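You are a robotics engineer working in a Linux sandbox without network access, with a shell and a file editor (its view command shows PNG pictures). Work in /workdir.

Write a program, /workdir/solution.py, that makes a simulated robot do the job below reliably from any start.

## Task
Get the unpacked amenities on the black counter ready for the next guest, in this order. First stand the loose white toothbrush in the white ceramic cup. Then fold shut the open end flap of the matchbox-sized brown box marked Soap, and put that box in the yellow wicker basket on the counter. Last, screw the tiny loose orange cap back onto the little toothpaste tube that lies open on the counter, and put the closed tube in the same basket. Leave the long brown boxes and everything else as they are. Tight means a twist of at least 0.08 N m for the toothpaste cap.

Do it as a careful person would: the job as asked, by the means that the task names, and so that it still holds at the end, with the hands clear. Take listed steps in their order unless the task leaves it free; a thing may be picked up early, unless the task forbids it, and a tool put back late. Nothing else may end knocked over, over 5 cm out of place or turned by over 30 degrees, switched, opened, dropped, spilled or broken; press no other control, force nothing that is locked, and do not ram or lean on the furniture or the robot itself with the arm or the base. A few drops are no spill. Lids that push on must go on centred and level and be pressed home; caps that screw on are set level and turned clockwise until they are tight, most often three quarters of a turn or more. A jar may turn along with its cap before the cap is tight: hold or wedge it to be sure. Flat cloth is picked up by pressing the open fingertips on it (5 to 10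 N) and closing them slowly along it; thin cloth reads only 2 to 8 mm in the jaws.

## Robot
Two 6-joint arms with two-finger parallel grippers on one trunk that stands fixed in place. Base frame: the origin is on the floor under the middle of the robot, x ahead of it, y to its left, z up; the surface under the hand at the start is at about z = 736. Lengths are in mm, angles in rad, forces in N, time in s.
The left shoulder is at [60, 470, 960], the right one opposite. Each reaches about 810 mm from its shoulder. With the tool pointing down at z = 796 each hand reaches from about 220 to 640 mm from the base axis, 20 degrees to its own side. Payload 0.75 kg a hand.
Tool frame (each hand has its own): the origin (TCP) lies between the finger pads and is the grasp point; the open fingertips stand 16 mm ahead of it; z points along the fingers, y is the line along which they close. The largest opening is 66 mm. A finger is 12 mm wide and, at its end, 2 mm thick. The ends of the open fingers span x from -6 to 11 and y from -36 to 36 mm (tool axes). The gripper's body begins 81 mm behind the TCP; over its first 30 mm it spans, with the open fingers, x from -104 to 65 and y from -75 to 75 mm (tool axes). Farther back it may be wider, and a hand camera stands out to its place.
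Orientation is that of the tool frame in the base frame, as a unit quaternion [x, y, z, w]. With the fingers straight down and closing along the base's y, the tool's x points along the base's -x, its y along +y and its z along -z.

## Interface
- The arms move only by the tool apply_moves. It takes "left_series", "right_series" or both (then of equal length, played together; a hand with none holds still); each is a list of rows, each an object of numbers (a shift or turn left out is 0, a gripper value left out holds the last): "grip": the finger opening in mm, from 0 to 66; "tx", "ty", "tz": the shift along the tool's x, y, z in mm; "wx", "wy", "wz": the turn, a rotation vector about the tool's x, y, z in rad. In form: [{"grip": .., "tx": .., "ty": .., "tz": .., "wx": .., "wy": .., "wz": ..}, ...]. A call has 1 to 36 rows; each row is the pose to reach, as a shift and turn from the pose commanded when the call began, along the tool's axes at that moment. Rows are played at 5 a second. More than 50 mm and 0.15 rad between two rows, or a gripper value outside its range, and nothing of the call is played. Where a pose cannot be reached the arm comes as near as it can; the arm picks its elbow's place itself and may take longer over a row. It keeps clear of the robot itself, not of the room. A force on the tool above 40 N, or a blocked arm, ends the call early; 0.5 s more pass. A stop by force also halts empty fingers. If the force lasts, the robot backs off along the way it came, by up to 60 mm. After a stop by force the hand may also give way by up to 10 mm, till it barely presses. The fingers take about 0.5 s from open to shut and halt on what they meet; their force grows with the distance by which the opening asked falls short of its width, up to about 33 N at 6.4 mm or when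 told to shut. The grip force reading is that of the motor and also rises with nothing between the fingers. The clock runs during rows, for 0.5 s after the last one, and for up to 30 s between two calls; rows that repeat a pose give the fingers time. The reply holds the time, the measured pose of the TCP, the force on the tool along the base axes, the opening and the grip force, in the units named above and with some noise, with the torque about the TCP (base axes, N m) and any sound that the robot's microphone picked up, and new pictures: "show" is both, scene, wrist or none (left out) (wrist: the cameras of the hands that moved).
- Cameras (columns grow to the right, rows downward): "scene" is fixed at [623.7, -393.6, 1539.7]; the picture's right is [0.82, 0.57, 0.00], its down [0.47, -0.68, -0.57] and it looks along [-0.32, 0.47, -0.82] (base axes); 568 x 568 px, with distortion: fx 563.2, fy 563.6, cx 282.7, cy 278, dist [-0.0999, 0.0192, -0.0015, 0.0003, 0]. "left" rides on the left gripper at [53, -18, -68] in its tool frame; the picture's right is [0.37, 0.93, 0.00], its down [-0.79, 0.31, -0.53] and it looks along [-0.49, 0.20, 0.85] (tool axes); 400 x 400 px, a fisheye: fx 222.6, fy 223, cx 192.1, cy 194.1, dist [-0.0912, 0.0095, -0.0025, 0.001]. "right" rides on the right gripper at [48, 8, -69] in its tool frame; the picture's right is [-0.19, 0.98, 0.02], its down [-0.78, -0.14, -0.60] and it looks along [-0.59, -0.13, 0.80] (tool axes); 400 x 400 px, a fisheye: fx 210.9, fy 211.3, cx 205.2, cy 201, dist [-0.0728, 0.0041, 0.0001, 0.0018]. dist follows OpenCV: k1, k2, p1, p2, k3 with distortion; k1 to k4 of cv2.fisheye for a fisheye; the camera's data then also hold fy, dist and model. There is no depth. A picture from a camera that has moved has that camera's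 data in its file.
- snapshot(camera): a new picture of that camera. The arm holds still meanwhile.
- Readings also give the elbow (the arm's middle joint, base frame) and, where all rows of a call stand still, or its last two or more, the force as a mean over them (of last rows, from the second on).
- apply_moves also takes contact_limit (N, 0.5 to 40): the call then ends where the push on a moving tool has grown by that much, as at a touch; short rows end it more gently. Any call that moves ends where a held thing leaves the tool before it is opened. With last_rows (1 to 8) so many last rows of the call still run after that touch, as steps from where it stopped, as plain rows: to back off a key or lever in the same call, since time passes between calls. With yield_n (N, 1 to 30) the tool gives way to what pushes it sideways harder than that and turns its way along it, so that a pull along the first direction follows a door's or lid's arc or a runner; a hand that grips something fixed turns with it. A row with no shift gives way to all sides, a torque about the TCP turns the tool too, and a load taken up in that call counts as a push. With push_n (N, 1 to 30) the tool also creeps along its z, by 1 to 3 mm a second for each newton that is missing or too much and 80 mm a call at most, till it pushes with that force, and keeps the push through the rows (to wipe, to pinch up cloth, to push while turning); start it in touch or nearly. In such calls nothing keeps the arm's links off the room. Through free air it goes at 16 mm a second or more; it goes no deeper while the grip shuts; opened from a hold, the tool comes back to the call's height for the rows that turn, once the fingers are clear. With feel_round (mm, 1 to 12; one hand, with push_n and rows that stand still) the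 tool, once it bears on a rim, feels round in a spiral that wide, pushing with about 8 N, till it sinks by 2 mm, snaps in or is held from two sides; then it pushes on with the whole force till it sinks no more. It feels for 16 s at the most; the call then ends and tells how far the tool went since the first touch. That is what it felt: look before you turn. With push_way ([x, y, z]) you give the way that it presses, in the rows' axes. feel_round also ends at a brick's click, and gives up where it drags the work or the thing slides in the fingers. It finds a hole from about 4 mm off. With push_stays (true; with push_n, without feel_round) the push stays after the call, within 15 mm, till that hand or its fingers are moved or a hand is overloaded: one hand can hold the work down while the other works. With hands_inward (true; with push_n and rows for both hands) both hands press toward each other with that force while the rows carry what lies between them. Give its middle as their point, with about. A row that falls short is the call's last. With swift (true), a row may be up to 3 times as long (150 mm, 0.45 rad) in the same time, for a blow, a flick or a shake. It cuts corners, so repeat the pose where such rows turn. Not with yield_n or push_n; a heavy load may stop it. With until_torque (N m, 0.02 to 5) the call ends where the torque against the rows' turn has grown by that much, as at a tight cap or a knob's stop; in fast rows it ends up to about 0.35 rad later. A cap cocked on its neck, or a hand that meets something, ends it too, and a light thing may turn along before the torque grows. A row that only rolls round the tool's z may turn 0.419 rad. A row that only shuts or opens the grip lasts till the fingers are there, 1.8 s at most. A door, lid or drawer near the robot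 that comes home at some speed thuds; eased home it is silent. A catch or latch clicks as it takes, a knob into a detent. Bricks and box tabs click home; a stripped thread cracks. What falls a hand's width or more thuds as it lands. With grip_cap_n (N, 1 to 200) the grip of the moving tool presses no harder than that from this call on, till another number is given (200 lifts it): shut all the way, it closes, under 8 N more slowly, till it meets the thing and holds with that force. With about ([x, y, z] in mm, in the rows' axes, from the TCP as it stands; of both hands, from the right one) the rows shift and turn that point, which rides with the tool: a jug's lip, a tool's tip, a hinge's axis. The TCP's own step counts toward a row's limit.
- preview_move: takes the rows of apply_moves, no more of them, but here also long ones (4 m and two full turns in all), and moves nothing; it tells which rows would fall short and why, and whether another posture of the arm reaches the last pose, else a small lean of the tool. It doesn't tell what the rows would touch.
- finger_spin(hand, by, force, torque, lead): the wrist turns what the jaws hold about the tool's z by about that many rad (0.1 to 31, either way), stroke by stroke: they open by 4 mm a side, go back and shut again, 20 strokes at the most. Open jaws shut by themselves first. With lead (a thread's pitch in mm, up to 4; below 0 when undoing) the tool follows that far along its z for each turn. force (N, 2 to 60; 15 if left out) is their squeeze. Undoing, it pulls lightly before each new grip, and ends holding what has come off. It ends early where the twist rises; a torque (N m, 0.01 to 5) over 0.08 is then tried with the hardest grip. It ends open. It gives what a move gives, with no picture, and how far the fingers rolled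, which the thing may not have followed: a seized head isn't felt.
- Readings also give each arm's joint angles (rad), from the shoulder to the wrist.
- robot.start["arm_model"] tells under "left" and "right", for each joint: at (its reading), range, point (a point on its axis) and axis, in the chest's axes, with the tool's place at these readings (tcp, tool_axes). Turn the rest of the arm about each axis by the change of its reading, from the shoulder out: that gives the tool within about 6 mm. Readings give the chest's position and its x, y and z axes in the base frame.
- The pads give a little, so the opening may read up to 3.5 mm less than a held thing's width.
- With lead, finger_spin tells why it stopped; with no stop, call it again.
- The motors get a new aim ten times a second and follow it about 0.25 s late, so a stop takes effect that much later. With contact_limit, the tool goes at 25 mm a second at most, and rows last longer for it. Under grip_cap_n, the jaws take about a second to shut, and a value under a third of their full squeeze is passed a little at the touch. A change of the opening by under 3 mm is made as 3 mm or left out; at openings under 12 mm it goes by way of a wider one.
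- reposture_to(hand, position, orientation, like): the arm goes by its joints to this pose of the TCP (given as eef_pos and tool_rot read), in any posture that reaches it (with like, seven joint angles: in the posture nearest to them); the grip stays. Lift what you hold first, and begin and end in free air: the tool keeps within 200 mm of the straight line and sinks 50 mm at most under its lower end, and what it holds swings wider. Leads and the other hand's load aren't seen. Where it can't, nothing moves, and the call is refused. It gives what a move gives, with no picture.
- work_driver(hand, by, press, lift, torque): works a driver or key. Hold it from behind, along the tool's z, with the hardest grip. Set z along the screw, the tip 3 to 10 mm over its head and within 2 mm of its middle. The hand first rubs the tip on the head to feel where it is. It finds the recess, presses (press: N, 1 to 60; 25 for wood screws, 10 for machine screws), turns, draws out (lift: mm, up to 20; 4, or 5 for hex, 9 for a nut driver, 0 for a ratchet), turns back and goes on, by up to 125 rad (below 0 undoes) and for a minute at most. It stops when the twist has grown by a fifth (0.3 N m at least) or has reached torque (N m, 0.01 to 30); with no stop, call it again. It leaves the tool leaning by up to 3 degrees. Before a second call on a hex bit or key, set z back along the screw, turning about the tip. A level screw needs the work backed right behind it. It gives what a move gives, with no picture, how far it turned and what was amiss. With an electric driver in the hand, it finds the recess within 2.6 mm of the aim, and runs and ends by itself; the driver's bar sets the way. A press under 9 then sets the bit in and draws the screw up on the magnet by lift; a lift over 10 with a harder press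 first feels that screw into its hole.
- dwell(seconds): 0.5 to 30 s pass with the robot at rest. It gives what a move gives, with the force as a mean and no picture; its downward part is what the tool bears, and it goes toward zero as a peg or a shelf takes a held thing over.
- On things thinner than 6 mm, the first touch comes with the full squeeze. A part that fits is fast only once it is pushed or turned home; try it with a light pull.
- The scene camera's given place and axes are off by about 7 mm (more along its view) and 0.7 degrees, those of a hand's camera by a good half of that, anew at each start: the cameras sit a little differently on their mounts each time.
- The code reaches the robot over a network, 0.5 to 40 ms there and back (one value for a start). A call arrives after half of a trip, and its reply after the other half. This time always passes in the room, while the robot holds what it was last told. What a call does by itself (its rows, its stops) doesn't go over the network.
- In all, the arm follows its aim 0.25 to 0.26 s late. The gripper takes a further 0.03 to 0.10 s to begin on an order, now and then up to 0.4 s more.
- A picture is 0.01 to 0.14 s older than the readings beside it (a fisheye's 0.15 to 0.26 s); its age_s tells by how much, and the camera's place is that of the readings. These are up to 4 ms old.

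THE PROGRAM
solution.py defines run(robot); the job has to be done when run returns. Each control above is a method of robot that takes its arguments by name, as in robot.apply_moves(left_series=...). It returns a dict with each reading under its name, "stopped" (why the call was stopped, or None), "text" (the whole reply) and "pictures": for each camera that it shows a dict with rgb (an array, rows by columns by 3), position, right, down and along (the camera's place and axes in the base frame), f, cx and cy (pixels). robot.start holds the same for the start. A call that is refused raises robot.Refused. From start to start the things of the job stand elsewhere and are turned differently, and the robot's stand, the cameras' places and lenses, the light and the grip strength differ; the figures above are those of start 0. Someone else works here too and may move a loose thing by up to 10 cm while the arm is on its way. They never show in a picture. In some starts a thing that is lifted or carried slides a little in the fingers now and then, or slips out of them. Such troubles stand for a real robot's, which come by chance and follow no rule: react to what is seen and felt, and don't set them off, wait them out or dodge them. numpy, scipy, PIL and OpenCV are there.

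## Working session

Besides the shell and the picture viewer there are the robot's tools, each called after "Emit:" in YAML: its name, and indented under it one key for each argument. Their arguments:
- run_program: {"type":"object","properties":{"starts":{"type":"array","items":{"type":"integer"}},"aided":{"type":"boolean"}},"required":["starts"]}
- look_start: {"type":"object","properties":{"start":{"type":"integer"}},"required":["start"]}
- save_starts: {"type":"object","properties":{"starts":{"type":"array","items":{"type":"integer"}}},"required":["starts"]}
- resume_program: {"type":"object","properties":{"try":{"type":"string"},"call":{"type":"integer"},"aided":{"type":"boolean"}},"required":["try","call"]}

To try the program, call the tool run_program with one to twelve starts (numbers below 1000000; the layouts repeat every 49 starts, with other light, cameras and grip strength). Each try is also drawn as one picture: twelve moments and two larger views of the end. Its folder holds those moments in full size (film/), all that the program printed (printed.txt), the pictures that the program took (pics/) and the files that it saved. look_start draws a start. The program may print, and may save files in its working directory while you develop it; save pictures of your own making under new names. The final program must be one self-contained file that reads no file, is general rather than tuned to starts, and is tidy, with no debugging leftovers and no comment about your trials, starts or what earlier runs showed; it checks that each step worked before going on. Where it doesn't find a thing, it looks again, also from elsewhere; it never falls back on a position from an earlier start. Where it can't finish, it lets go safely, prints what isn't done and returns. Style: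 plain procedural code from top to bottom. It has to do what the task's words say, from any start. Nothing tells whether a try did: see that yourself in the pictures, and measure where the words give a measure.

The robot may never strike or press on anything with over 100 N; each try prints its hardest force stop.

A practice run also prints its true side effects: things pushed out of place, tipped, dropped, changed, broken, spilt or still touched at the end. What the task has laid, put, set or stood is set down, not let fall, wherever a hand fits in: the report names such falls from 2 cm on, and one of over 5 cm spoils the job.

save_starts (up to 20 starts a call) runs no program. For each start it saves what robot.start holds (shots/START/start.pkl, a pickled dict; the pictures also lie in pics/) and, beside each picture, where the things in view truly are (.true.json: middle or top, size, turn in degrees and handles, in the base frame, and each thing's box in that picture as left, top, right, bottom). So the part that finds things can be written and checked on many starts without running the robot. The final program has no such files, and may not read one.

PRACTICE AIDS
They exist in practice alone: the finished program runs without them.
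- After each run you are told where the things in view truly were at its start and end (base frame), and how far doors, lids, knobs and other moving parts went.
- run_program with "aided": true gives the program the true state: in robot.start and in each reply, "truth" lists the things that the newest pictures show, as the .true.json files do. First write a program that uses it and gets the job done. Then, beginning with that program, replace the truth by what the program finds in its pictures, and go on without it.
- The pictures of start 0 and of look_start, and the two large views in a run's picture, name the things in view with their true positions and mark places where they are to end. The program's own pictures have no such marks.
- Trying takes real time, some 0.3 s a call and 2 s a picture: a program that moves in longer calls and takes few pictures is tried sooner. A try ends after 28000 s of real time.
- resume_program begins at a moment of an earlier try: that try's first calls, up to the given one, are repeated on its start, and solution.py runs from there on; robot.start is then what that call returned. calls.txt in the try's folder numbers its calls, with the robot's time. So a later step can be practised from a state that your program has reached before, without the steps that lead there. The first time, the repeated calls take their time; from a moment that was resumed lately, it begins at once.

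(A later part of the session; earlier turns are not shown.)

```bash
cd /workdir && cat parts/45_outline.py parts/50_vision.py
```

```text
# ------------------------------------------------- fitting shapes to outlines

def rings(profile, corners=20):
    """A body along z, as a stack of ellipses given by rows of z and the two half axes."""
    around = np.linspace(0, 2 * np.pi, corners, endpoint=False)
    return np.array([np.column_stack([a * np.cos(around), b * np.sin(around), z + 0 * around]) for z, a, b in profile])


def behind_fingers(view, points):
    """Which points a finger of either hand hides from the camera."""
    ways = unit(view["pose"][:3, 3] - points)
    sight = points[:, None] + ways[:, None] * np.arange(3, 60, 1.5)[:, None]
    hidden = np.zeros(len(points), bool)
    for pose, width in view["hands"].values():
        x, y, z = np.moveaxis(placed(inverse(pose), sight), -1, 0)
        back, out = TIP + 0.7 - z, np.abs(y) - width / 2
        hidden |= ((back > 0) & (np.abs(x - 2.5) < 6 + 0.25 * back) & (out > 0) & (out < 3.5 + 0.55 * back)).any(1)
    return hidden


def outline(view, body):
    """Points on a body's outline, as mixes of its corners, and their outward normals in the picture."""
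    at = pixels(view, body).reshape(-1, 2).astype(np.float32)
    count = body.shape[1]
    hulls = [k * count + cv2.convexHull(at[k * count:(k + 2) * count], returnPoints=False)[:, 0] for k in range(len(body) - 1)]
    mixes, normals = [], []
    for hull in hulls:
        sides = at[np.roll(hull, -1)] - at[hull]
        run = np.append(0, np.cumsum(np.linalg.norm(sides, axis=1)))
        places = np.interp(np.arange(0, run[-1], max(1.5, run[-1] / 150)), run, np.arange(len(run)))
        side, part = places.astype(int) % len(hull), places[:, None] % 1
        mixes.append(np.eye(len(at))[hull[side]] * (1 - part) + np.eye(len(at))[np.roll(hull, -1)[side]] * part)
        normals.append(unit(sides[side, ::-1] * [1, -1]))
    mixes, normals = np.concatenate(mixes), np.concatenate(normals)
    outer = [all(cv2.pointPolygonTest(at[hull], point, False) < 0 for hull in hulls) for point in mixes @ at + normals]
    shown = outer & ~behind_fingers(view, mixes @ body.reshape(-1, 3)) & (sample(view["clear"], [mixes @ at])[0] > 0)
    return mixes[shown], normals[shown]


def find_edges(view, body, signal, reach):
    """For each outline point the place within reach (mm) where the signal falls off most, and its weight."""
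    mixes, normals = outline(view, body)
    if not len(mixes):
        return mixes, normals, normals, np.zeros(0)
    at = mixes @ pixels(view, body).reshape(-1, 2)
    reach = max(2.0, reach * view["picture"]["f"] / length(body.mean((0, 1)) - view["pose"][:3, 3]))
    offsets = np.arange(-np.ceil(4 * reach) - 2, np.ceil(4 * reach) + 3) / 4
    levels = sample(signal, at[:, None] + normals[:, None] * offsets[:, None])
    falls, offsets = levels[:, :-4] - levels[:, 4:], offsets[2:-2]
    best = (falls * (1 - 0.5 * (offsets / reach) ** 2)).argmax(1)
    strength = falls[np.arange(len(at)), best]
    return mixes, normals, at + normals * offsets[best, None], np.clip(2 * strength - 0.5, 0, 1)


def fit_outlines(sights, guess, spread, reaches=(5, 3, 1.5, 1)):
    """Fits numbers so that bodies match their pictures. A sight is a view, its signal and the body by the numbers.

    Returns the numbers and, for each sight, the share of its outline that was found in place."""
    x = guess = np.array(guess, float)
    for reach in reaches:
        edges = [find_edges(view, body(x), signal, reach) for view, signal, body in sights]

        def gaps(x):
            return [((mixes @ pixels(view, body(x)).reshape(-1, 2) - places) * normals).sum(1)
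                    for (view, _, body), (mixes, normals, places, _) in zip(sights, edges)]

        def misses(x):
            gap = np.concatenate(gaps(x))
            soft = gap / (1 + (gap / (0.5 * reach)) ** 2) ** 0.35
            return np.append(soft * np.concatenate([edge[3] for edge in edges]), (x - guess) / spread)

        x = least_squares(misses, x, x_scale=spread, max_nfev=8).x
    return x, [float(((np.abs(gap) < 1.2) * edge[3]).sum() / (len(gap) + 3)) for gap, edge in zip(gaps(x), edges)]


# ----------------------------------------------------------- finding things

def level_grid(low, high, cell, height):
    xs, ys = (np.arange(a, b, cell) for a, b in zip(low[:2], high[:2]))
    return np.stack(np.meshgrid(xs, ys, [W["counter"] + height], indexing="ij"), -1)[:, :, 0]


def colour_cast(camera):
    """The colour in which a camera shows the neutral counter."""
    colours = np.concatenate([sample(blur(view["picture"]["rgb"].astype(np.float32), 2), lens(view["picture"], view["rays"])[None])[0]
                              for view in W["views"] if view["camera"] == camera] or [np.ones((1, 3))])
    return np.median((colours + 1) / (colours.mean(1, keepdims=True) + 1), 0).astype(np.float32)


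def balanced(view):
    """The picture without its colour cast, and the counter's brightness in it."""
    if "balanced" not in view:
        image = view["picture"]["rgb"].astype(np.float32) / colour_cast(view["camera"])
        at = pixels(view, level_grid((250, -400), (680, 400), 5, 0))
        counter = sample(image.mean(2), at)[sample(view["free"], at) > 0]
        view["balanced"] = image, float(np.clip(np.percentile(np.append(counter, 30), 35), 12, 45))
    return view["balanced"]


def top_view(views, grid):
    """Joins views on a level grid, in units of the counter's brightness. The middle one of them is free of glare."""
    layers = []
    for view in views:
        image, level = balanced(view)
        at = pixels(view, grid)
        layers.append(np.where(sample(view["free"], at)[..., None] > 0, sample(image, at) / level, np.inf))
    layers = np.array(layers)
    light = layers.sum(3)
    middle = np.maximum(np.isfinite(light).sum(0) - 1, 0) // 2
    chosen = np.take_along_axis(np.argsort(light, 0), middle[None], 0)
    return np.nan_to_num(np.take_along_axis(layers, chosen[..., None], 0)[0], posinf=1.0).astype(np.float32)


def ramp(values, low, high):
    return np.clip((values - low) / (high - low), 0, 1)


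def likeness(name, colours):
    """How much each cell of a top view has a thing's colour, and how much it speaks against a free rim round it."""
    red, green, blue = np.moveaxis(blur(colours, 0.7) + 0.01, -1, 0)
    white, warm = ramp(blue, 1.8, 4), ramp(red - blue, 0.5, 1.7)
    if name == "brush":
        return white, white
    if name == "tube":
        return white * (0.3 + 1.2 * ramp(green / red, 1.08, 1.25)), white
    if name == "cap":
        return 1.3 * warm * ramp(red / green, 1.25, 1.45), 2 * warm
    if name == "box":
        brown = ramp(red, 1.2, 2) * ramp(red / green, 1.04, 1.14) * ramp(green / blue, 1.5, 1.2)
        return brown, brown
    if name == "cup":
        light = ramp(blue, 1.5, 2.5) * ramp(red / green, 1.22, 1.12)
        return light, light
    yellow = ramp(red, 1.2, 2) * ramp(green / blue, 1.2, 1.5) * ramp(red / green, 1.0, 1.1)
    return yellow, yellow


def lightness(view):
    return 0.8 * np.sqrt(blur(balanced(view)[0][..., 2], 0.5))


def redness(view):
    image = blur(balanced(view)[0], 0.6)
    return 0.8 * (np.sqrt(image[..., 0]) - 0.6 * np.sqrt(image[..., 2]))


def yellowness(view):
    image = blur(balanced(view)[0], 0.8) + 8
    return 3 * ramp(image[..., 0] / image[..., 2], 1.1, 1.7)


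def fine_lines(view):
    shade = np.log(balanced(view)[0].mean(2) + 10)
    return np.clip(25 * (blur(shade, 0.7) - blur(shade, 2)), 0, 3)


# Each thing has its own axes with z along it. A lying thing's x points down, its z to the head, neck or flap.
BODY = {
    "brush": rings([(-88.5, 1.5, 2), (-83, 3, 5), (10, 3, 5.3), (40, 2.5, 3), (55, 2.5, 3), (63, 2.5, 5.5), (84, 2.5, 5.5),
                    (88.5, 2, 2.5)], 12),
    "tube": rings([(0, 3.2, 3.2), (-5.8, 3.2, 3.2), (-7.7, 6.6, 6.6), (-33.5, 4.3, 7.3), (-63, 0.8, 10.1)]),
    "cap": rings([(0, 5.8, 5.8), (10.8, 5.8, 5.8)]),
    "box": rings([(-26.3, 0.1, 19.3), (26.3, 0.1, 19.3)], 4) - 8 * EX,
    "cup": rings([(0, 35, 35), (101, 36.5, 36.5)], 32),
    "basket": rings([(0, 95, 95), (48, 110, 110)], 48)}
SIGNAL = {"brush": lightness, "tube": lightness, "cap": redness, "box": fine_lines, "cup": lightness, "basket": yellowness}
AXIS_HEIGHT = {"brush": 3.5, "tube": 6.6, "box": 8.0}
FOOTPRINT = {"brush": (88, 4.5, 9), "tube": (31, 7.5, 9), "cap": (6, 6, 9), "box": (28, 18, 14), "cup": (34, 34, 20),
             "basket": (92, 92, 30)}
LEVELS = {"brush": (5,), "tube": (9,), "cap": (8,), "box": (16,), "cup": (6, 94), "basket": (8, 44)}
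FLOOR = {"cup": 6.0, "basket": 8.0}


def resting(name, x, y, yaw, floor=0.0):
    """The pose of a thing that lies or stands on a level floor."""
    if name not in AXIS_HEIGHT:
        return frame((x, y, W["counter"] + floor), turn(EZ * yaw))
    return frame((x, y, W["counter"] + floor + AXIS_HEIGHT[name]), turn(EZ * yaw) @ turn(EY * np.pi / 2))


def body_of(name):
    return BODY[name] * (W["scale"] if name in ("tube", "cap") else 1)


def corners_of(name):
    return block((-8, 8), (-18.5, 0, 18.5), (-26, 0, 26)) if name == "box" else body_of(name).reshape(-1, 3)


def middle_of(name):
    return EZ * (body_of(name)[..., 2].min() + body_of(name)[..., 2].max()) / 2


def search(name, views, low, high, floor):
    """The likeliest few poses of a thing in an area, by its colour and footprint."""
    long, wide, rim = FOOTPRINT[name]
    cell = 4.0 if name in FLOOR else 2.0
    grids = [level_grid(low, high, cell, floor + level) for level in LEVELS[name]]
    inner, outer = np.min([likeness(name, top_view(views, grid)) for grid in grids], 0)
    half = int(np.hypot(long, wide) + rim) // int(cell) + 1
    across = np.moveaxis(np.mgrid[-half:half + 1, -half:half + 1], 0, -1) * cell
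    yaws = np.arange(0, np.pi, 4 / long if long > wide else np.pi)
    scores = []
    for yaw in yaws:
        u, v = np.moveaxis(across @ turn(EZ * yaw)[:2, :2], -1, 0)
        outside = np.maximum(np.abs(u) - long, np.abs(v) - wide) if long > wide else np.hypot(u, v) - long
        inside, around = outside <= 0, (outside > rim / 3) & (outside < rim)
        scores.append(cv2.filter2D(inner, -1, inside / inside.sum()) - 1.5 * cv2.filter2D(outer, -1, around / around.sum()))
    best, poses = np.max(scores, 0), []
    while len(poses) < 3 and best.max() > max(0.25, 0.6 * np.max(scores)):
        i, j = np.unravel_index(best.argmax(), best.shape)
        yaw = yaws[np.argmax([score[i, j] for score in scores])]
        poses.append(resting(name, *grids[0][i, j, :2], yaw, floor) @ frame(-middle_of(name) * (name in AXIS_HEIGHT)))
        cv2.circle(best, (int(j), int(i)), half, 0, -1)
    return poses


def nearest_views(views, points, count):
    """The views that show most of the points, the sharpest first."""
    shown = [view for view in views if sample(view["free"], pixels(view, points)[None]).mean() > 0.4]
    return sorted(shown, key=lambda view: length(view["pose"][:3, 3] - points.mean(0)) / view["picture"]["f"])[:count]


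def refine(name, pose, views, reaches):
    """Fits a resting thing's outline and, if it fits, notes its pose and size. Tells whether it did."""
    middle = frame(placed(pose, middle_of(name)))

    def posed(x):
        return nudged(middle, np.array([x[0], x[1], 0, 0, 0, x[2]])) @ inverse(middle) @ pose

    sights = [(view, SIGNAL[name](view), lambda x: placed(posed(x), body_of(name) * (1 + x[3])))
              for view in nearest_views(views, placed(pose, corners_of(name)), 4)]
    if not sights:
        return False
    x, support = fit_outlines(sights, np.zeros(4), np.array([5, 5, 5, 0.02 if name == "tube" else 1e-5]), reaches)
    W["debug"] = np.round(support, 2)
    if np.mean(sorted(support)[len(support) // 2:]) < 0.45:
        return False
    W["pose"][name], W["scale"] = posed(x), float(np.clip(W["scale"] * (1 + x[3]), 0.88, 1.14))
    return True


def shown_at(views, signal, points):
    """The mean of a signal over each row of points, in the views that show them."""
    total, count = 0, 1e-3
    for view in views:
        at = pixels(view, points)
        free = sample(view["free"], at)
        total, count = total + (sample(signal(view), at) * free).sum(1), count + free.sum(1)
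    return total / count


def flap_lines(pose, views):
    """How clearly the edges of an open flap show at the box's front end."""
    rim = [(0.5, -18), (0.7, -18), (0.9, -18), (0.5, 18), (0.7, 18), (0.9, 18)] + [(1, y) for y in range(-18, 19, 4)]
    flaps = [[(15.5 * out * np.cos(angle) - 8, y, 25.5 + 15.5 * out * np.sin(angle)) for out, y in rim]
             for angle in np.radians(range(90, 166, 4))]
    return shown_at(views, fine_lines, placed(pose, flaps)).max()


def front_cue(name, pose, views):
    """A number that is greater when the pose has the thing the right way round."""
    views = nearest_views(views, placed(pose, corners_of(name)), 4)
    if name not in AXIS_HEIGHT or not views:
        return 0.0
    if name == "box":
        return pose[:3, 2] @ W["pose"][name][:3, 2] if W["folded"] else flap_lines(pose, views)
    tail = block([-2], (-3, 0, 3), range(-80, -35, 3)) if name == "brush" else block([0], (-7, 7), range(-61, -54))
    return shown_at(views, lambda view: np.sqrt(balanced(view)[0].min(2)), placed(pose, tail)[None])[0]


def right_way_round(name, pose, views):
    return max(pose, pose @ frame(2 * middle_of(name), turn(EX * np.pi)), key=lambda way: front_cue(name, way, views))


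def beige(view):
    image, level = balanced(view)
    red, _, blue = np.moveaxis(cv2.erode(blur(image, 0.7), np.ones((3, 3))) + 1, -1, 0)
    return ramp(red / blue, 1.15, 1.35) * ramp(blue / level, 1, 4)


def handles_toward_x(pose, views):
    """The basket's pose, turned so that its two handles lie on its x axis."""
    turns = [pose @ frame(axes=turn(EZ * yaw)) for yaw in np.radians(range(0, 180, 4))]
    handles = block((-97, 97), range(-30, 31, 5), [63])
    return turns[shown_at(views, beige, np.array([placed(way, handles) for way in turns])).argmax()]


def find(name, views, low=(200, -480), high=(760, 480), floor=0.0):
    """Looks for a thing in an area and notes its pose. Tells whether it is there."""
    for pose in search(name, views, low, high, floor):
        if refine(name, right_way_round(name, pose, views), views, (8, 4, 2) if name in FLOOR else (5, 2.5, 1.5)):
            pose = W["pose"][name]
            W["pose"][name] = handles_toward_x(pose, views) if name == "basket" else right_way_round(name, pose, views)
            return True
    return False
```

```bash
cd /workdir && cat parts/60_plan.py parts/70_handle.py
```

```text
# ---------------------------------------------------------------- planning

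MAP_CELL = 3.0
MAP = np.stack(np.meshgrid(np.arange(0, 900, MAP_CELL), np.arange(-720, 720, MAP_CELL), indexing="ij"), -1)
OPEN = {"brush": 30, "tube": 32, "cap": 26, "box": 66}
TOO_COSTLY = 25.0


def disc(radius):
    return cv2.getStructuringElement(cv2.MORPH_ELLIPSE, (2 * round(radius / MAP_CELL) + 1,) * 2)


def map_cells(points):
    cells = np.clip(np.rint((points[..., :2] - MAP[0, 0]) / MAP_CELL).astype(int), 0, np.array(MAP.shape[:2]) - 1)
    return cells[..., 0], cells[..., 1]


def map_counter(views):
    """Notes where all views agree on the marble's pattern. Wide patches where they don't may be tall things."""
    patterns = [pattern(view) for view in views]
    total, squares = sum(spots for spots, _ in patterns), sum(spots ** 2 for spots, _ in patterns)
    count = sum(1.0 * (seen > 0) for _, seen in patterns)
    agreement = blur((total ** 2 - squares) / (count ** 2 - count + 1), 6)
    W["bare"] = (sample(agreement, (MAP - GRID[0, 0])[..., ::-1] / CELL) > 0.15).astype(np.uint8)
    unknown = (W["bare"] == 0) & (MAP[..., 0] > 340)
    for name in set(FLOOR) & set(W["pose"]):
        unknown &= np.linalg.norm(MAP - W["pose"][name][:2, 3], axis=2) > FOOTPRINT[name][0] + 40
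    W["clutter"] = 190.0 * cv2.dilate(cv2.erode(unknown.astype(np.uint8), disc(21)), disc(42))


def relief(without=None):
    """The heights of what stands on the counter: as they are, and with a margin round them."""
    heights = np.where(MAP[..., 0] < 185, 105.0, 0.0)
    for name, pose in W["pose"].items():
        own = np.zeros(heights.shape)
        x, y = np.moveaxis((MAP - pose[:2, 3]) @ pose[:2, :2], -1, 0)
        if name == "cup":
            own = np.interp(np.hypot(x, y), (30, 31, 38, 39), (FLOOR[name], 102, 102, 0))
        elif name == "basket":
            own = np.interp(np.hypot(x, y), (80, 96, 110, 111), (FLOOR[name], 52, 52, 0))
            own[(np.abs(np.abs(x) - 97) < 12) & (np.abs(y) < 45)] = 72
        elif name != without and name not in W["held"].values():
            corners = placed(pose, corners_of(name))
            cv2.fillConvexPoly(own, cv2.convexHull(np.column_stack(map_cells(corners)[::-1]).astype(np.int32)),
                               corners[:, 2].max() - W["counter"])
        heights = np.maximum(heights, own)
    return heights, np.maximum(cv2.dilate(heights, disc(15)), W["clutter"])


def hand_points(width):
    """Points on the surface of a hand whose jaws are this wide."""
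    points = [block((-2.5 - 0.3 * back, 7.5 + 0.25 * back), np.outer((-1, 1), (width / 2, width / 2 + 3 + 0.4 * back)).ravel(),
                    [TIP - back]) for back in range(0, 78, 7)]
    points += [block((-25, 20), np.linspace(-76, 76, 9), (-65, -105)), block((43, 64), (-25, 0, 25), (-72, -97))]
    points += [block([x], (-22, 0, 22), [z]) for x, z in ((-62, -105), (-82, -99), (-103, -93), (-120, -124), (-80, -143))]
    return np.concatenate(points + [block((-42, 35), (-40, 0, 40), range(-260, -110, 28))])


def crowding(poses, points, heights):
    """How badly points that ride with the tool get into things, or near them, at each pose."""
    at = np.einsum("nij,pj->npi", poses[:, :3, :3], points) + poses[:, None, :3, 3]
    cells, above = map_cells(at), at[..., 2] - W["counter"]
    margin = np.clip(-0.2 * points[:, 2], 0, 20)
    return (np.maximum(heights[0][cells] + 0.2 * margin - above, 0).max(1)
            + 0.05 * np.maximum(heights[1][cells] + margin - above, 0).max(1))


def stretch(hand, poses):
    """Grows as the arm straightens, where it gets unsteady."""
    reach = np.linalg.norm(poses[:, :3, 3] - 200 * poses[:, :3, 2] - W["arm"][hand]["points"][1], axis=1)
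    return (np.maximum(reach - 490, 0) / 40) ** 2 + np.maximum(reach - 585, 0) + (np.maximum(260 - reach, 0) / 40) ** 2


def cramp(hand, pose):
    """Grows as joints near their limits or the wrist straightens, at a pose and above it."""
    worst = 0.0
    for lift in (0, 80):
        q = angles_for(hand, shifted(pose, EZ * lift))
        if q is None:
            return np.inf
        low, high = W["arm"][hand]["range"].T
        room = np.minimum(q - low, high - q).min()
        worst = max(worst, np.inf if room < 0.04 else 8 * max(0.2 - room, 0) + 40 * max(0.55 - q[4], 0) ** 2)
    return worst


def easiest(hand, poses, costs, points, heights, limit=TOO_COSTLY):
    """The lowest whole cost among tool poses, and that pose's number."""
    poses = np.array(poses)
    turns = np.linalg.norm(poses[:, :3, :3] - tool(hand)[:3, :3], axis=(1, 2))
    costs = costs + stretch(hand, poses) + 0.2 * turns + 2.5 * (1 + poses[:, 2, 2]) ** 2
    near = np.flatnonzero(costs < limit)
    costs[near] += crowding(poses[near], points, heights)
    best = np.inf, None
    for k in np.argsort(costs):
        if costs[k] >= min(limit, best[0]):
            break
        cost = costs[k] + cramp(hand, poses[k])
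        if cost < min(limit, best[0]):
            best = cost, k
    return best


def grasp(point, floor, yaw, pitch, across=2.5):
    """The tool pose that has a point between the pads and the fingertips just over a floor."""
    axes = pointing_down(yaw, pitch)
    ahead = (point[2] - floor - 5 * abs(np.sin(pitch))) / np.cos(pitch)
    return frame(point - axes @ [across, 0, TIP - ahead], axes)


def holds(name):
    """Ways to hold a thing: its pose in the tool's axes, and a cost."""
    pose, floor = resting(name, 0, 0, 0), W["counter"]
    if name == "cap":
        return [(inverse(grasp(placed(pose, middle_of(name)), floor + 1.8, yaw, 0, 1.3)) @ pose, 0.0)
                for yaw in np.radians(range(0, 360, 20))]
    along, gap, yaw, cost = {"brush": (25, 0, 0, 3), "tube": (-23, 0.5, 0, 0.5), "box": (0, 3, np.pi / 2, 0.5)}[name]
    return [(inverse(grasp(placed(pose, EZ * along), floor + gap, yaw + back, pitch)) @ pose, cost * pitch ** 2)
            for back in (0, np.pi) for pitch in np.radians((-39, -32, -25, 0, 20, 35, 45))]


def laid(name, spots, floor, tilts=(0,)):
    """Poses and costs of a thing that is about to be let go just over spots of a floor."""
    poses, costs = [], []
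    for tilt, yaw in itertools.product(np.radians(tilts), np.radians(range(0, 360, 15))):
        pose = resting(name, 0, 0, yaw) @ frame(axes=turn((EZ if name == "box" else EY) * tilt))
        pose = shifted(pose, -placed(pose, middle_of(name)))
        height = W["counter"] + floor - placed(pose, corners_of(name))[:, 2].min()
        poses += [shifted(pose, (x, y, height)) for x, y, _ in spots]
        costs += [cost + 8 * tilt ** 2 for _, _, cost in spots]
    return np.array(poses), np.array(costs)


def in_basket(name):
    x, y = W["pose"]["basket"][:2, 3]
    spots = [(x + a, y + b, np.hypot(a, b) / 100) for a, b in itertools.product(range(-40, 41, 10), repeat=2)
             if np.hypot(a, b) < 43 and (a + b) % 20 == 0]
    return laid(name, spots, FLOOR["basket"] + 4, (-15, 0, 15))


def on_counter(name):
    room = cv2.erode(W["bare"] * (relief(name)[1] == 0), disc(48))
    spots = [(x, y, np.hypot(x - 340, y) / 100 + 5 * (room[map_cells(np.array([x, y]))] == 0))
             for x, y in itertools.product(range(310, 420, 25), range(-125, 150, 25))]
    return laid(name, sorted(spots, key=lambda spot: spot[2])[:25], 1.5)


def in_cup(name):
    poses = []
    for way, spin in itertools.product(np.radians(range(0, 360, 45)), np.radians(range(0, 360, 10))):
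        axes = turn(np.cross(EZ, heading(way)) * 0.17) @ turn(EZ * spin)
        tail = W["pose"]["cup"][:3, 3] - 16 * heading(way) + EZ * (FLOOR["cup"] + 4)
        poses.append(frame(tail - axes[:, 2] * BODY[name][0, 0, 2], axes))
    return np.array(poses), np.zeros(len(poses))


def loaded_hand(name, hold):
    return np.concatenate([hand_points(OPEN[name]), placed(hold, corners_of(name)[::2])])


def plan_release(hand, name, hold, places, limit=TOO_COSTLY):
    """The cost and the tool pose of the best among places for a held thing."""
    poses = places[0] @ inverse(hold)
    points = hand_points(OPEN[name]) if name == "brush" else loaded_hand(name, hold)
    cost, k = easiest(hand, poses, places[1], points, relief(name), limit)
    return cost, None if k is None else poses[k]


def plan_grasp(name, places=None, hands=HANDS, ways=None):
    """The cost, the hand and the hold with which a thing is best taken and, if places are given, put in one of them."""
    heights, points = relief(name), hand_points(OPEN[name])
    options = [(easiest(hand, [W["pose"][name] @ inverse(hold)], cost, points, heights)[0], hand, hold)
               for hand in hands for hold, cost in ways or holds(name)]
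    best = TOO_COSTLY, None, None
    for cost, hand, hold in sorted(options, key=lambda option: option[0]):
        if places and cost < best[0]:
            cost += plan_release(hand, name, hold, places, best[0] - cost)[0]
        if cost < best[0]:
            best = cost, hand, hold
    return best


# ------------------------------------------------------------ looking round

# Stops of the right hand, which the left one mirrors: x, y, height, yaw, pitch and lean.
TOUR = ((380, 140, 130, -80, 0, 0), (440, 210, 220, -25, 0, 10), (330, 150, 190, 0, 0, -15), (480, 150, 260, 10, 35, 0),
        (430, 150, 140, 35, 0, 0), (340, 260, 130, 70, 0, 20), (380, 150, 120, 130, 0, 0), (400, 180, 180, 175, -20, 0))
PARK = (290, 250, 260, 30, 25, 0)
SURVEYS = (((420, 250, 240, 60, 20, 0), (340, 130, 230, 0, 20, 0), PARK),
           ((480, 340, 260, 40, 15, 0), (490, 140, 250, 20, 30, 0), (320, 140, 230, 120, 0, 0), PARK))


def stop_pose(hand, x, y, height, yaw, pitch, lean):
    side = SIDE[hand]
    return frame((x, side * y, W["counter"] + height), pointing_down(*np.radians([-side * yaw, pitch, -side * lean])))


def high_route(hand, goal):
    """A swing to a pose, with the shoulder raised midway by as much as it takes to clear what stands there."""
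    route, name = np.array(swing_route(hand, goal)), W["held"][hand]
    points, heights = loaded_hand(name, W["hold"][hand]) if name else hand_points(66), relief()
    options = []
    for rise in np.arange(0, 0.5, 0.07):
        way = np.linspace(angles(hand), route[-1], len(route) + int(40 * rise) + 1)
        way[:, 1] -= rise * np.sin(np.linspace(0, np.pi, len(way)))
        poses = np.array([shifted(true_pose(hand, q), -20 * EZ) for q in way])
        options.append((crowding(poses, points, heights).max() + 3 * rise, list(way[1:])))
        if options[-1][0] <= 3 * rise:
            break
    return min(options, key=lambda option: option[0])[1]


def travel(goals, grips=None, **options):
    check(follow({hand: high_route(hand, goal) for hand, goal in goals.items()}, grips, **options))


def tour(stops):
    """Takes both hands through stops and returns their pictures, with the scene's at the end."""
    views = []
    for stop in stops:
        travel({hand: stop_pose(hand, *stop) for hand in HANDS}, {hand: 66 for hand in HANDS if not W["held"][hand]},
               show="both" if stop is PARK else "wrist")
        views += last_views()
    return views


def find_again(name, views):
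    """Looks for a thing round the place where it was last seen."""
    pose = W["pose"].get(name)
    if pose is None:
        return False
    floor, reach = placed(pose, corners_of(name))[:, 2].min() - W["counter"], 140 + FOOTPRINT[name][0]
    return find(name, views, pose[:3, 3] - reach, pose[:3, 3] + reach, FLOOR["basket"] * (floor > 6))


def lies_in_basket(name, views):
    middle = W["pose"]["basket"][:3, 3]
    return (find(name, views, middle - 110, middle + 110, FLOOR["basket"])
            and length((placed(W["pose"][name], middle_of(name)) - middle)[:2]) < 85)


def stands_in_cup(views):
    """Whether two views agree on a light stem that leans on the cup's rim and rises above it."""
    stems = [np.outer(np.linspace(1.05, 1.45, 9), 29 * (heading(way) + heading(way + askew)) + EZ * rise)
             + EZ * FLOOR["cup"] - 29 * heading(way + askew)
             for way in np.radians(range(0, 360, 3)) for askew in np.linspace(-0.75, 0.75, 7) for rise in (89, 94, 99)]
    scores = []
    for view in views:
        at = pixels(view, placed(W["pose"]["cup"], stems))
        scores.append(np.sort(sample(fine_lines(view), at) * sample(view["clear"], at), 1)[:, 2])
    print('  in cup', np.sort(scores, 0)[-2].max())
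    return np.sort(scores, 0)[-2].max() > 1.8


def look_until(seen, words):
    """Looks from where the cameras are, then from other places, until a test on the pictures holds."""
    if not (seen(glance()) or any(seen(tour(stops)) for stops in SURVEYS)):
        raise Trouble("cannot see " + words)


def locate(name):
    look_until(lambda views: find_again(name, views) or find(name, views), "the " + name)


# ------------------------------------------------------- taking and putting

SQUEEZE = {"brush": 200, "tube": 200, "cap": 200, "box": 6}
HELD_WIDTH = {"brush": (2, 14), "tube": (5, 20), "cap": (5, 14), "box": (42, 58)}


def holder(name):
    return next((hand for hand in HANDS if W["held"][hand] == name), None)


def holds_it(hand):
    name = W["held"][hand]
    return name is not None and HELD_WIDTH[name][0] < opening(hand) < HELD_WIDTH[name][1]


def confirm_hold(hand):
    if not holds_it(hand):
        raise Trouble("the %s is not in the %s hand" % (W["held"][hand], hand))


def apart(a, b):
    """How far two poses are from each other, with a turn counted at 40 mm from its axis."""
    return length(a[:3, 3] - b[:3, 3]) + 40 * length(turn_of(a[:3, :3].T @ b[:3, :3]))


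def hover_over(name, plan):
    """Brings the open hand over a thing, again if that has moved meanwhile. Returns the hand and the hold."""
    for _ in range(4):
        _, hand, hold = plan()
        if hand is None:
            raise Trouble("no hand can get at the " + name)
        planned, other = W["pose"][name], OTHER[hand]
        if not W["held"][other] and apart(tool(other), stop_pose(other, *PARK)) > 30:
            travel({other: stop_pose(other, *PARK)})
        travel({hand: shifted(planned @ inverse(hold), EZ * 70)}, {hand: 66})
        locate(name)
        if apart(planned, W["pose"][name]) < 12 and tool(hand)[2, 3] < planned[2, 3] + 120:
            return hand, hold
    raise Trouble("the %s does not stay in its place" % name)


def come_down(hand, name, hold, heights):
    """Lowers the hand to a thing in steps, and aims anew from pictures while it is well above it."""
    for height in heights:
        slide(hand, shifted(W["pose"][name] @ inverse(hold), EZ * height), step=4 + height / 5,
              grip=OPEN[name] if height < 30 else None, show="wrist" if height > 15 else "none")
        if height > 15 and not refine(name, W["pose"][name], last_views(), (3, 1.5, 1)):
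            print("No close fit of the", name)


def lift(hand, name, hold):
    W["held"][hand], W["hold"][hand] = name, frame((inverse(tool(hand)) @ W["pose"][name])[:3, 3] * (1, 0, 1), hold[:3, :3])
    confirm_hold(hand)
    slide(hand, shifted(tool(hand), EZ * 60))
    confirm_hold(hand)


def take(name, plan):
    hand, hold = hover_over(name, plan)
    come_down(hand, name, hold, (40, 20, 9, 3, 0))
    set_grip(hand, 0, SQUEEZE[name])
    lift(hand, name, hold)


def measure_brush(hand, views):
    """Finds how far the brush has slid and swung in the fingers."""


def put(name, places, holder_name=None):
    """Sets a held thing down in the best of its places, after a last look at the cup or basket that takes it."""
    hand = holder(name)
    for _ in range(4):
        _, goal = plan_release(hand, name, W["hold"][hand], places(name))
        if goal is None:
            raise Trouble("the %s hand cannot set the %s down" % (hand, name))
        up = (goal @ W["hold"][hand])[:3, 2] * 120 if places is in_cup else EZ * 75
        travel({hand: shifted(goal, up)})
        confirm_hold(hand)
        if not holder_name:
            break
        planned, hold = W["pose"][holder_name], W["hold"][hand]
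        locate(holder_name)
        if name == "brush":
            measure_brush(hand, last_views())
        if length((W["pose"][holder_name] - planned)[:3, 3]) < 4 and apart(hold, W["hold"][hand]) < 3 \
                and apart(tool(hand), shifted(goal, up)) < 30:
            break
    slide(hand, shifted(goal, unit(up) * 12), step=10)
    slide(hand, goal, step=4)
    confirm_hold(hand)
    set_grip(hand, OPEN[name])
    W["held"][hand], W["pose"][name] = None, goal @ W["hold"][hand]
    back = goal @ frame(-70 * EZ) if places is in_cup else goal
    slide(hand, back, shifted(back, EZ * 70))


def carry(name, places, holder_name=None):
    if not holder(name):
        take(name, lambda: plan_grasp(name, places(name)))
    put(name, places, holder_name)


def lay_ready(name, hand, hold):
    """Lays a thing on the counter where a hand can take it with a given hold."""
    poses, costs = on_counter(name)
    heights, points = relief(name), hand_points(OPEN[name])
    costs = np.array([easiest(hand, [pose @ inverse(hold)], cost, points, heights, 12)[0] for pose, cost in zip(poses, costs)])
    carry(name, lambda _: (poses, costs))


def stow(name, places, holder_name):
    """Puts a thing in the cup or basket, by way of the counter and another hold where that is much easier."""
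    hand, targets = holder(name), places(name)
    direct = (plan_release(hand, name, W["hold"][hand], targets) if hand else plan_grasp(name, targets))[0]
    if direct > 8:
        cost, hand, hold = min(((cost + plan_release(hand, name, hold, targets)[0], hand, hold)
                                for hand in HANDS for hold, cost in holds(name)), key=lambda option: option[0])
        if cost + 4 < min(direct, TOO_COSTLY):
            lay_ready(name, hand, hold)
    carry(name, places, holder_name)
    travel({hand: stop_pose(hand, *PARK) for hand in HANDS}, {hand: 66 for hand in HANDS})


def fold_flap():
    """Wipes the flap down with one finger, while the other stays just over the box so that it cannot tip."""
    width = 46
    hand, hold = hover_over("box", lambda: plan_grasp("box"))
    come_down(hand, "box", hold, (50, 38))
    poses = []
    for out, above, guard in ((0.5, 20, 13), (2, 12, 4), (5.5, 6, 2), (8, 1, 1.5), (7, -5, 1.5), (3.5, -10, 1.5)):
        wiper = frame((-8 - above, 0, 25.5 + out), turn(EY * np.arcsin((guard - above) / width)))
        poses.append(W["pose"]["box"] @ wiper @ frame((-5, 0, -width / 2)) @ inverse(hold))
    for pose in poses:
        slide(hand, pose, step=3, grip=width, rest=3)
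    away = shifted(poses[-1], W["pose"]["box"][:3, 2] * 5)
    slide(hand, shifted(away, EZ * 3), shifted(away, EZ * 50), step=6)
    W["folded"] = True


def latch_flap():
    """Squeezes the box end to end until the flap clicks home, and lifts it."""
    def plan():
        whole = plan_grasp("box", in_basket("box"))
        return whole if whole[0] < 10 else plan_grasp("box")

    hand, hold = hover_over("box", plan)
    come_down(hand, "box", hold, (40, 22, 9, 3, 0))
    W["heard"] = ""
    for force in (5, 9, 14, 20):
        set_grip(hand, 0, force)
        if "click" in W["heard"]:
            set_grip(hand, 0, SQUEEZE["box"])
            W["shut"] = True
            return lift(hand, "box", hold)
    raise Trouble("the flap did not click shut")
```

```bash
cd /workdir && cat parts/80_screw.py parts/85_job.py; echo ------; cat exp/e28.py; echo -----; cat exp/e29.py; echo ----; grep -n "def inch" -A25 exp/e26.py
```

```text
# --------------------------------------------------------- closing the tube

ROLL_LIMIT = 2.85
TIGHT = 0.12
FACE_TO_FACE = np.diag([-1.0, 1.0, -1.0])
CAP_HOLD = frame((1.5, 0, TIP + 2.5), FACE_TO_FACE)


def rolled(pose, angle):
    return pose @ frame(axes=turn(EZ * angle))


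def neck():
    """The pose of the held tube's neck, in the right hand's reckoning."""
    return shifted(tool("left") @ W["hold"]["left"], -W["between"])


def cap_on_neck():
    """Where the right hand holds the cap's mouth, in the neck's axes."""
    return (inverse(neck()) @ tool("right") @ W["hold"]["right"])[:3, 3]


def facing(tube, gap, roll=None):
    """The right hand's pose with the cap's mouth a gap before the neck: at a roll angle, or with its camera on top."""
    pose = tube @ frame(EZ * gap, FACE_TO_FACE)
    q = angles_for("right", pose @ frame(-EZ * TIP))
    if roll is not None and q is not None:
        pose = rolled(pose, roll - q[5])
    return pose @ frame(-W["hold"]["right"][:3, 3])


def meeting_place():
    """A pose for the tube, neck raised toward the right hand, at which both hands have room."""
    poses = np.array([frame((x, y, W["counter"] + height), turn(EZ * yaw) @ turn(EY * tilt)) for x, y, height, yaw, tilt in
                      itertools.product((350, 320, 290), (25, 0), (120, 150, 180), np.radians((-90, -80)), np.radians((55, 62)))])
    heights, points = relief(), hand_points(OPEN["cap"])
    rights = poses @ frame(EZ * 20, FACE_TO_FACE)
    costs = (np.max([crowding(rolled(rights, roll), points, heights) for roll in np.arange(0, 6.2, 0.4)], 0)
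             + stretch("right", rights) + [cramp("right", pose) for pose in rights] + (poses[:, 2, 3] - W["counter"]) / 100)
    _, goal = plan_release("left", "tube", W["hold"]["left"], (poses, costs))
    if goal is None:
        raise Trouble("the hands have no room to meet")
    return goal @ W["hold"]["left"]


def measure_pair(views, spread, reaches):
    """Fits the tube's place in the fingers, the cap's in the fingers or on the neck, and the offset between the hands.

    Returns how much of the cap's outline the last pictures show in that place."""
    cap_hand = holder("cap") or "left"

    def held(x):
        tube = W["hold"]["left"] @ nudged(frame(-23 * EZ), np.append(x[:5], 0)) @ frame(23 * EZ)
        in_fingers = nudged(W["hold"]["right"], np.array([*x[5:8], 0, x[8], 0]))
        return {"tube": tube, "cap": in_fingers if cap_hand == "right" else tube @ frame(EZ * (W["depth"] + x[7]))}

    def sight(view, name, hand):
        across = (hand == "right") - (view["camera"] == "right")
        return dict(view, clear=view["framed"]), SIGNAL[name](view), lambda x: placed(
            shifted(view["hands"][hand][0] @ held(x)[name], (W["between"] + x[9:]) * across), body_of(name))

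    sights = [sight(view, name, hand) for name, hand in (("tube", "left"), ("cap", cap_hand)) for view in views]
    x, support = fit_outlines(sights, np.zeros(12), spread * np.array([1, 0.5, 2, 2, 4, 2, 0.3, 2, 2, 1, 1, 1]), reaches)
    print('  fit', x.round(1), np.round(support[len(views) - 2:len(views)] + support[-2:], 2))
    x[8] = 0
    W["hold"] = {**W["hold"], cap_hand: held(x)["cap"], "left": held(x)["tube"]}
    W["between"] = W["between"] + x[9:]
    W["depth"] = cap_on_neck()[2] if cap_hand == "right" else W["depth"] + x[7]
    return np.mean(support[-2:])


def take_tube():
    """The left hand takes the tube with its neck toward the hand's camera."""
    def plan():
        return plan_grasp("tube", None, ["left"], ways)

    ways = [(hold, cost) for hold, cost in holds("tube") if hold[0, 2] > 0 and hold[2, 2] > 0.3]
    if plan()[0] > 5:
        lay_ready("tube", "left", ways[-1][0])
    take("tube", plan)


def roll_to(angle):
    start = W["aim"]["right"]
    by = angle - angles("right")[5]
    check(play({"right": [rolled(start, part) for part in np.linspace(0, by, int(abs(by) / 0.25) + 2)[1:]]}))


def advance(shift, angle=0.0):
    """Shifts the right hand's aim in the neck's axes while it turns round the cap's axis."""
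    start, pivot = W["aim"]["right"], frame(W["hold"]["right"][:3, 3])
    parts = np.linspace(0, 1, int(angle / 0.14) + 2)[1:]
    path = [shifted(rolled(start @ pivot, angle * part) @ inverse(pivot), neck()[:3, :3] @ shift * part) for part in parts]
    return play({"right": path + path[-1:]})


def bring_together():
    """Brings the cap before the neck and measures both at several turns of the wrist."""
    W["between"], views, place = np.zeros(3), [], meeting_place()
    travel({"right": facing(place, 60)})
    slide("left", place @ inverse(W["hold"]["left"]))
    on_top = angles("right")[5]
    for gap, roll in ((25, 0), (12, -0.7), (10, 0.4), (10, 0)):
        slide("right", facing(neck(), gap, on_top + roll), step=5)
        views += glance("wrist")
        measure_pair(views, *((3, (8, 5, 3, 2, 1)) if gap > 20 else (1, (3, 2, 1))))


def push_on(aside):
    """Moves the cap onto the neck in small steps, steered by the readings, until it lags behind them."""
    expected = np.inf
    for _ in range(16):
        off = cap_on_neck() - aside
        if off[2] < -3.2 or off[2] > expected + 2:
            break
        expected = (off[2] if off[2] > 2.5 else min(expected, off[2])) - 1
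        check(advance(-0.7 * np.clip(off, -2, 2) * (1, 1, 0) - EZ))


def seat_cap():
    """Slips the cap over the neck. Where it rests on the rim instead, it is tried a little to each side."""
    roll = angles("right")[5]
    for trial in range(14):
        aside = np.sqrt(trial) * heading(2.4 * trial) * (0.55, 0.25, 0)
        slide("right", facing(neck() @ frame(aside), 5, roll), step=3)
        push_on(aside)
        rep('pushed %s' % aside.round(1))
        measure_pair(glance("wrist"), 0.3, (2, 1))
        rep('seen')
        if W["depth"] < -0.7 and length(cap_on_neck()[:2]) < 2.5:
            return
        slide("right", facing(neck(), 11, roll), step=3, free=False)
        measure_pair(glance("wrist"), 0.3, (3, 2, 1))
    raise Trouble("the cap does not go on the neck")


def stroke():
    """Turns the cap as far as the wrist goes. Tells whether the twist stays high, as it does once the cap is tight."""
    excess = 0.0; T = []
    while angles("right")[5] < ROLL_LIMIT and excess < 0.5:
        angle = 0.06 if excess > 0.02 else min(0.5, ROLL_LIMIT + 0.05 - angles("right")[5])
        if advance(-EZ * 0.3 * angle, angle) or not holds_it("right"):
            break
        twist = -read_pose(W["reply"], "right")[:3, 2] @ W["reply"]["right_wrist_torque"]
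        excess = max(0.0, excess + twist - TIGHT); T.append('%d%s' % (100 * twist, "'" * (angle < 0.1)))
    print(' T', *T)
    return excess >= 0.5


def cap_stays_on():
    """Looks with the open right hand before the neck whether the cap sits on it, and how deep."""
    roll_to(angles_for("right", facing(neck(), 18))[5])
    confirm_hold("left")
    return measure_pair(glance("wrist"), 1, (4, 2, 1)) > 0.45


def regrip():
    W["hold"]["right"] = CAP_HOLD
    roll_to(-ROLL_LIMIT)
    for gap in (10, 4, 0):
        slide("right", facing(neck(), W["depth"] + gap, -ROLL_LIMIT), step=4)
    set_grip("right", 0)
    W["held"]["right"] = "cap"


def screw_tight():
    """Turns the cap stroke by stroke, until it is tight and is seen to be down on the tube's shoulder."""
    for _ in range(7):
        tight = stroke()
        set_grip("right", OPEN["cap"])
        W["held"]["right"] = None
        slide("right", facing(neck(), W["depth"] + 18, angles("right")[5]), step=4, rest=0, free=False)
        if not cap_stays_on():
            raise Trouble("the cap has come off the neck")
        rep('off %.1f' % W['depth'])
        if tight and W["depth"] < -4 * W["scale"]:
            return
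        regrip()
    raise Trouble("the cap does not get tight")


# ------------------------------------------------------------------ the job

def begin(robot):
    start = robot.start
    W.clear()
    W.update(robot=robot, counter=736.0, heard="", scale=1.0, pose={}, hold={}, held=dict.fromkeys(HANDS), clutter=0.0,
             between=np.zeros(3), depth=0.0, folded=False, shut=False, arm={hand: read_arm(start, hand) for hand in HANDS},
             aim={hand: read_pose(start, hand) for hand in HANDS},
             sag={hand: np.array([0, -6.5, 1.2, 0, -1.5, 0]) / 1000 for hand in HANDS},
             errors={"left": 0 * ARM_SPREAD, "right": 0 * ARM_SPREAD, "scene": 0 * SCENE_SPREAD})
    note(start)


def get_bearings():
    views = last_views() + tour(TOUR)
    survey = tour(SURVEYS[0])
    print("calibration", calibrate(views + survey), len(W["views"]))
    for view in survey:
        view["pose"] = camera_pose(view)
    for name in BODY:
        find(name, survey)
    map_counter(W["views"])


def stand_brush():
    stow("brush", in_cup, "cup")
    look_until(stands_in_cup, "the brush standing in the cup")
    del W["pose"]["brush"]


def shut_box():
    fold_flap()
    latch_flap()


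def fill_basket(name):
    stow(name, in_basket, "basket")
    look_until(lambda views: lies_in_basket(name, views), "the %s in the basket" % name)


def close_tube():
    take_tube()
    travel({"left": shifted(meeting_place() @ inverse(W["hold"]["left"]), EY * 140)})
    take("cap", lambda: plan_grasp("cap", None, ["right"]))
    bring_together()
    seat_cap()
    del W["pose"]["cap"]
    screw_tight()
    slide("right", facing(neck(), 60))
    travel({"right": stop_pose("right", *PARK)})


------
def run(robot):
    begin(robot); get_bearings(); keep('cal')
    stand_brush(); keep('brush')
    shut_box(); fill_basket('box'); keep('box')
    close_tube(); keep('closed')
    fill_basket('tube'); say('DONE', W['debug'])
-----
def run(robot):
    resume(robot, '037*/W_brush.pkl')
    global slide
    old = slide
    def slide(hand, *c, **k):
        k['show'] = 'both'; old(hand, *c, **k)
        b, f = truth('soap box'), truth('right end flap'); B = inverse(W['pose']['box'])
        tips = placed(B @ tool(hand), [[2.5, s * opening(hand) / 2, 16] for s in (-1, 1)])
        if b: say(hand, 'tips', *[np.round([t[2] - 25.5, -8 - t[0], t[1]], 1) for t in tips], 'box', placed(B, b['centre']).round(0), b.get('tilt'), f and f['now'], 'pitch %.0f' % np.degrees(np.arccos(-tool(hand)[2, 2])))
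    fold_flap()
----
1:def inch(hand, shift, kick):
2-    q, aim = angles(hand), backward(hand, W["aim"][hand])
3-    change = angles_for(hand, shifted(tool(hand), shift)) - angles_for(hand, tool(hand))
4-    way = np.sign(change) * (np.abs(change) > 0.0007)
5-    slack = np.maximum(STICTION - kick - way * (aim - q - W["sag"][hand]), 0)
6-    check(play({hand: [forward(hand, aim + change + way * slack)] * 3}))
7-
8-def creep2(hand, miss, way, step, press, kick, gain):
9-    expected = miss() @ way; n = 0
10-    while 0.3 < miss() @ way < expected + press:
11-        ahead = np.clip(0.8 * miss() @ way, 0.6, step)
12-        aside = miss() - way * (miss() @ way)
13-        inch(hand, way * ahead + gain * aside / max(1, length(aside) / 2), kick)
14-        expected -= ahead; n += 1
15-    return n
16-
17-def run(robot):
18-    resume(robot, '033*/W_cal.pkl')
19-    rng = np.random.default_rng(0); R = {}
20-    for k in range(12):
21-        hand = HANDS[k % 2]
22-        goal = frame((rng.uniform(320, 430), SIDE[hand] * rng.uniform(50, 120), W['counter'] + 50), pointing_down(-SIDE[hand] * rng.uniform(0, 2)))
23-        if apart(tool(OTHER[hand]), stop_pose(OTHER[hand], *PARK)) > 30: travel({OTHER[hand]: stop_pose(OTHER[hand], *PARK)})
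24-        miss = lambda: (goal - tool(hand))[:3, 3]
25-        for name in ('one', 'three', 'kick3', 'kick1', 'kick3g4', 'nokickg3'):
26-            travel({hand: shifted(goal, [*rng.uniform(-4, 4, 2), 40])}); slide(hand, shifted(goal, [*rng.uniform(-1, 1, 2), 20]), step=8); n = 0
```

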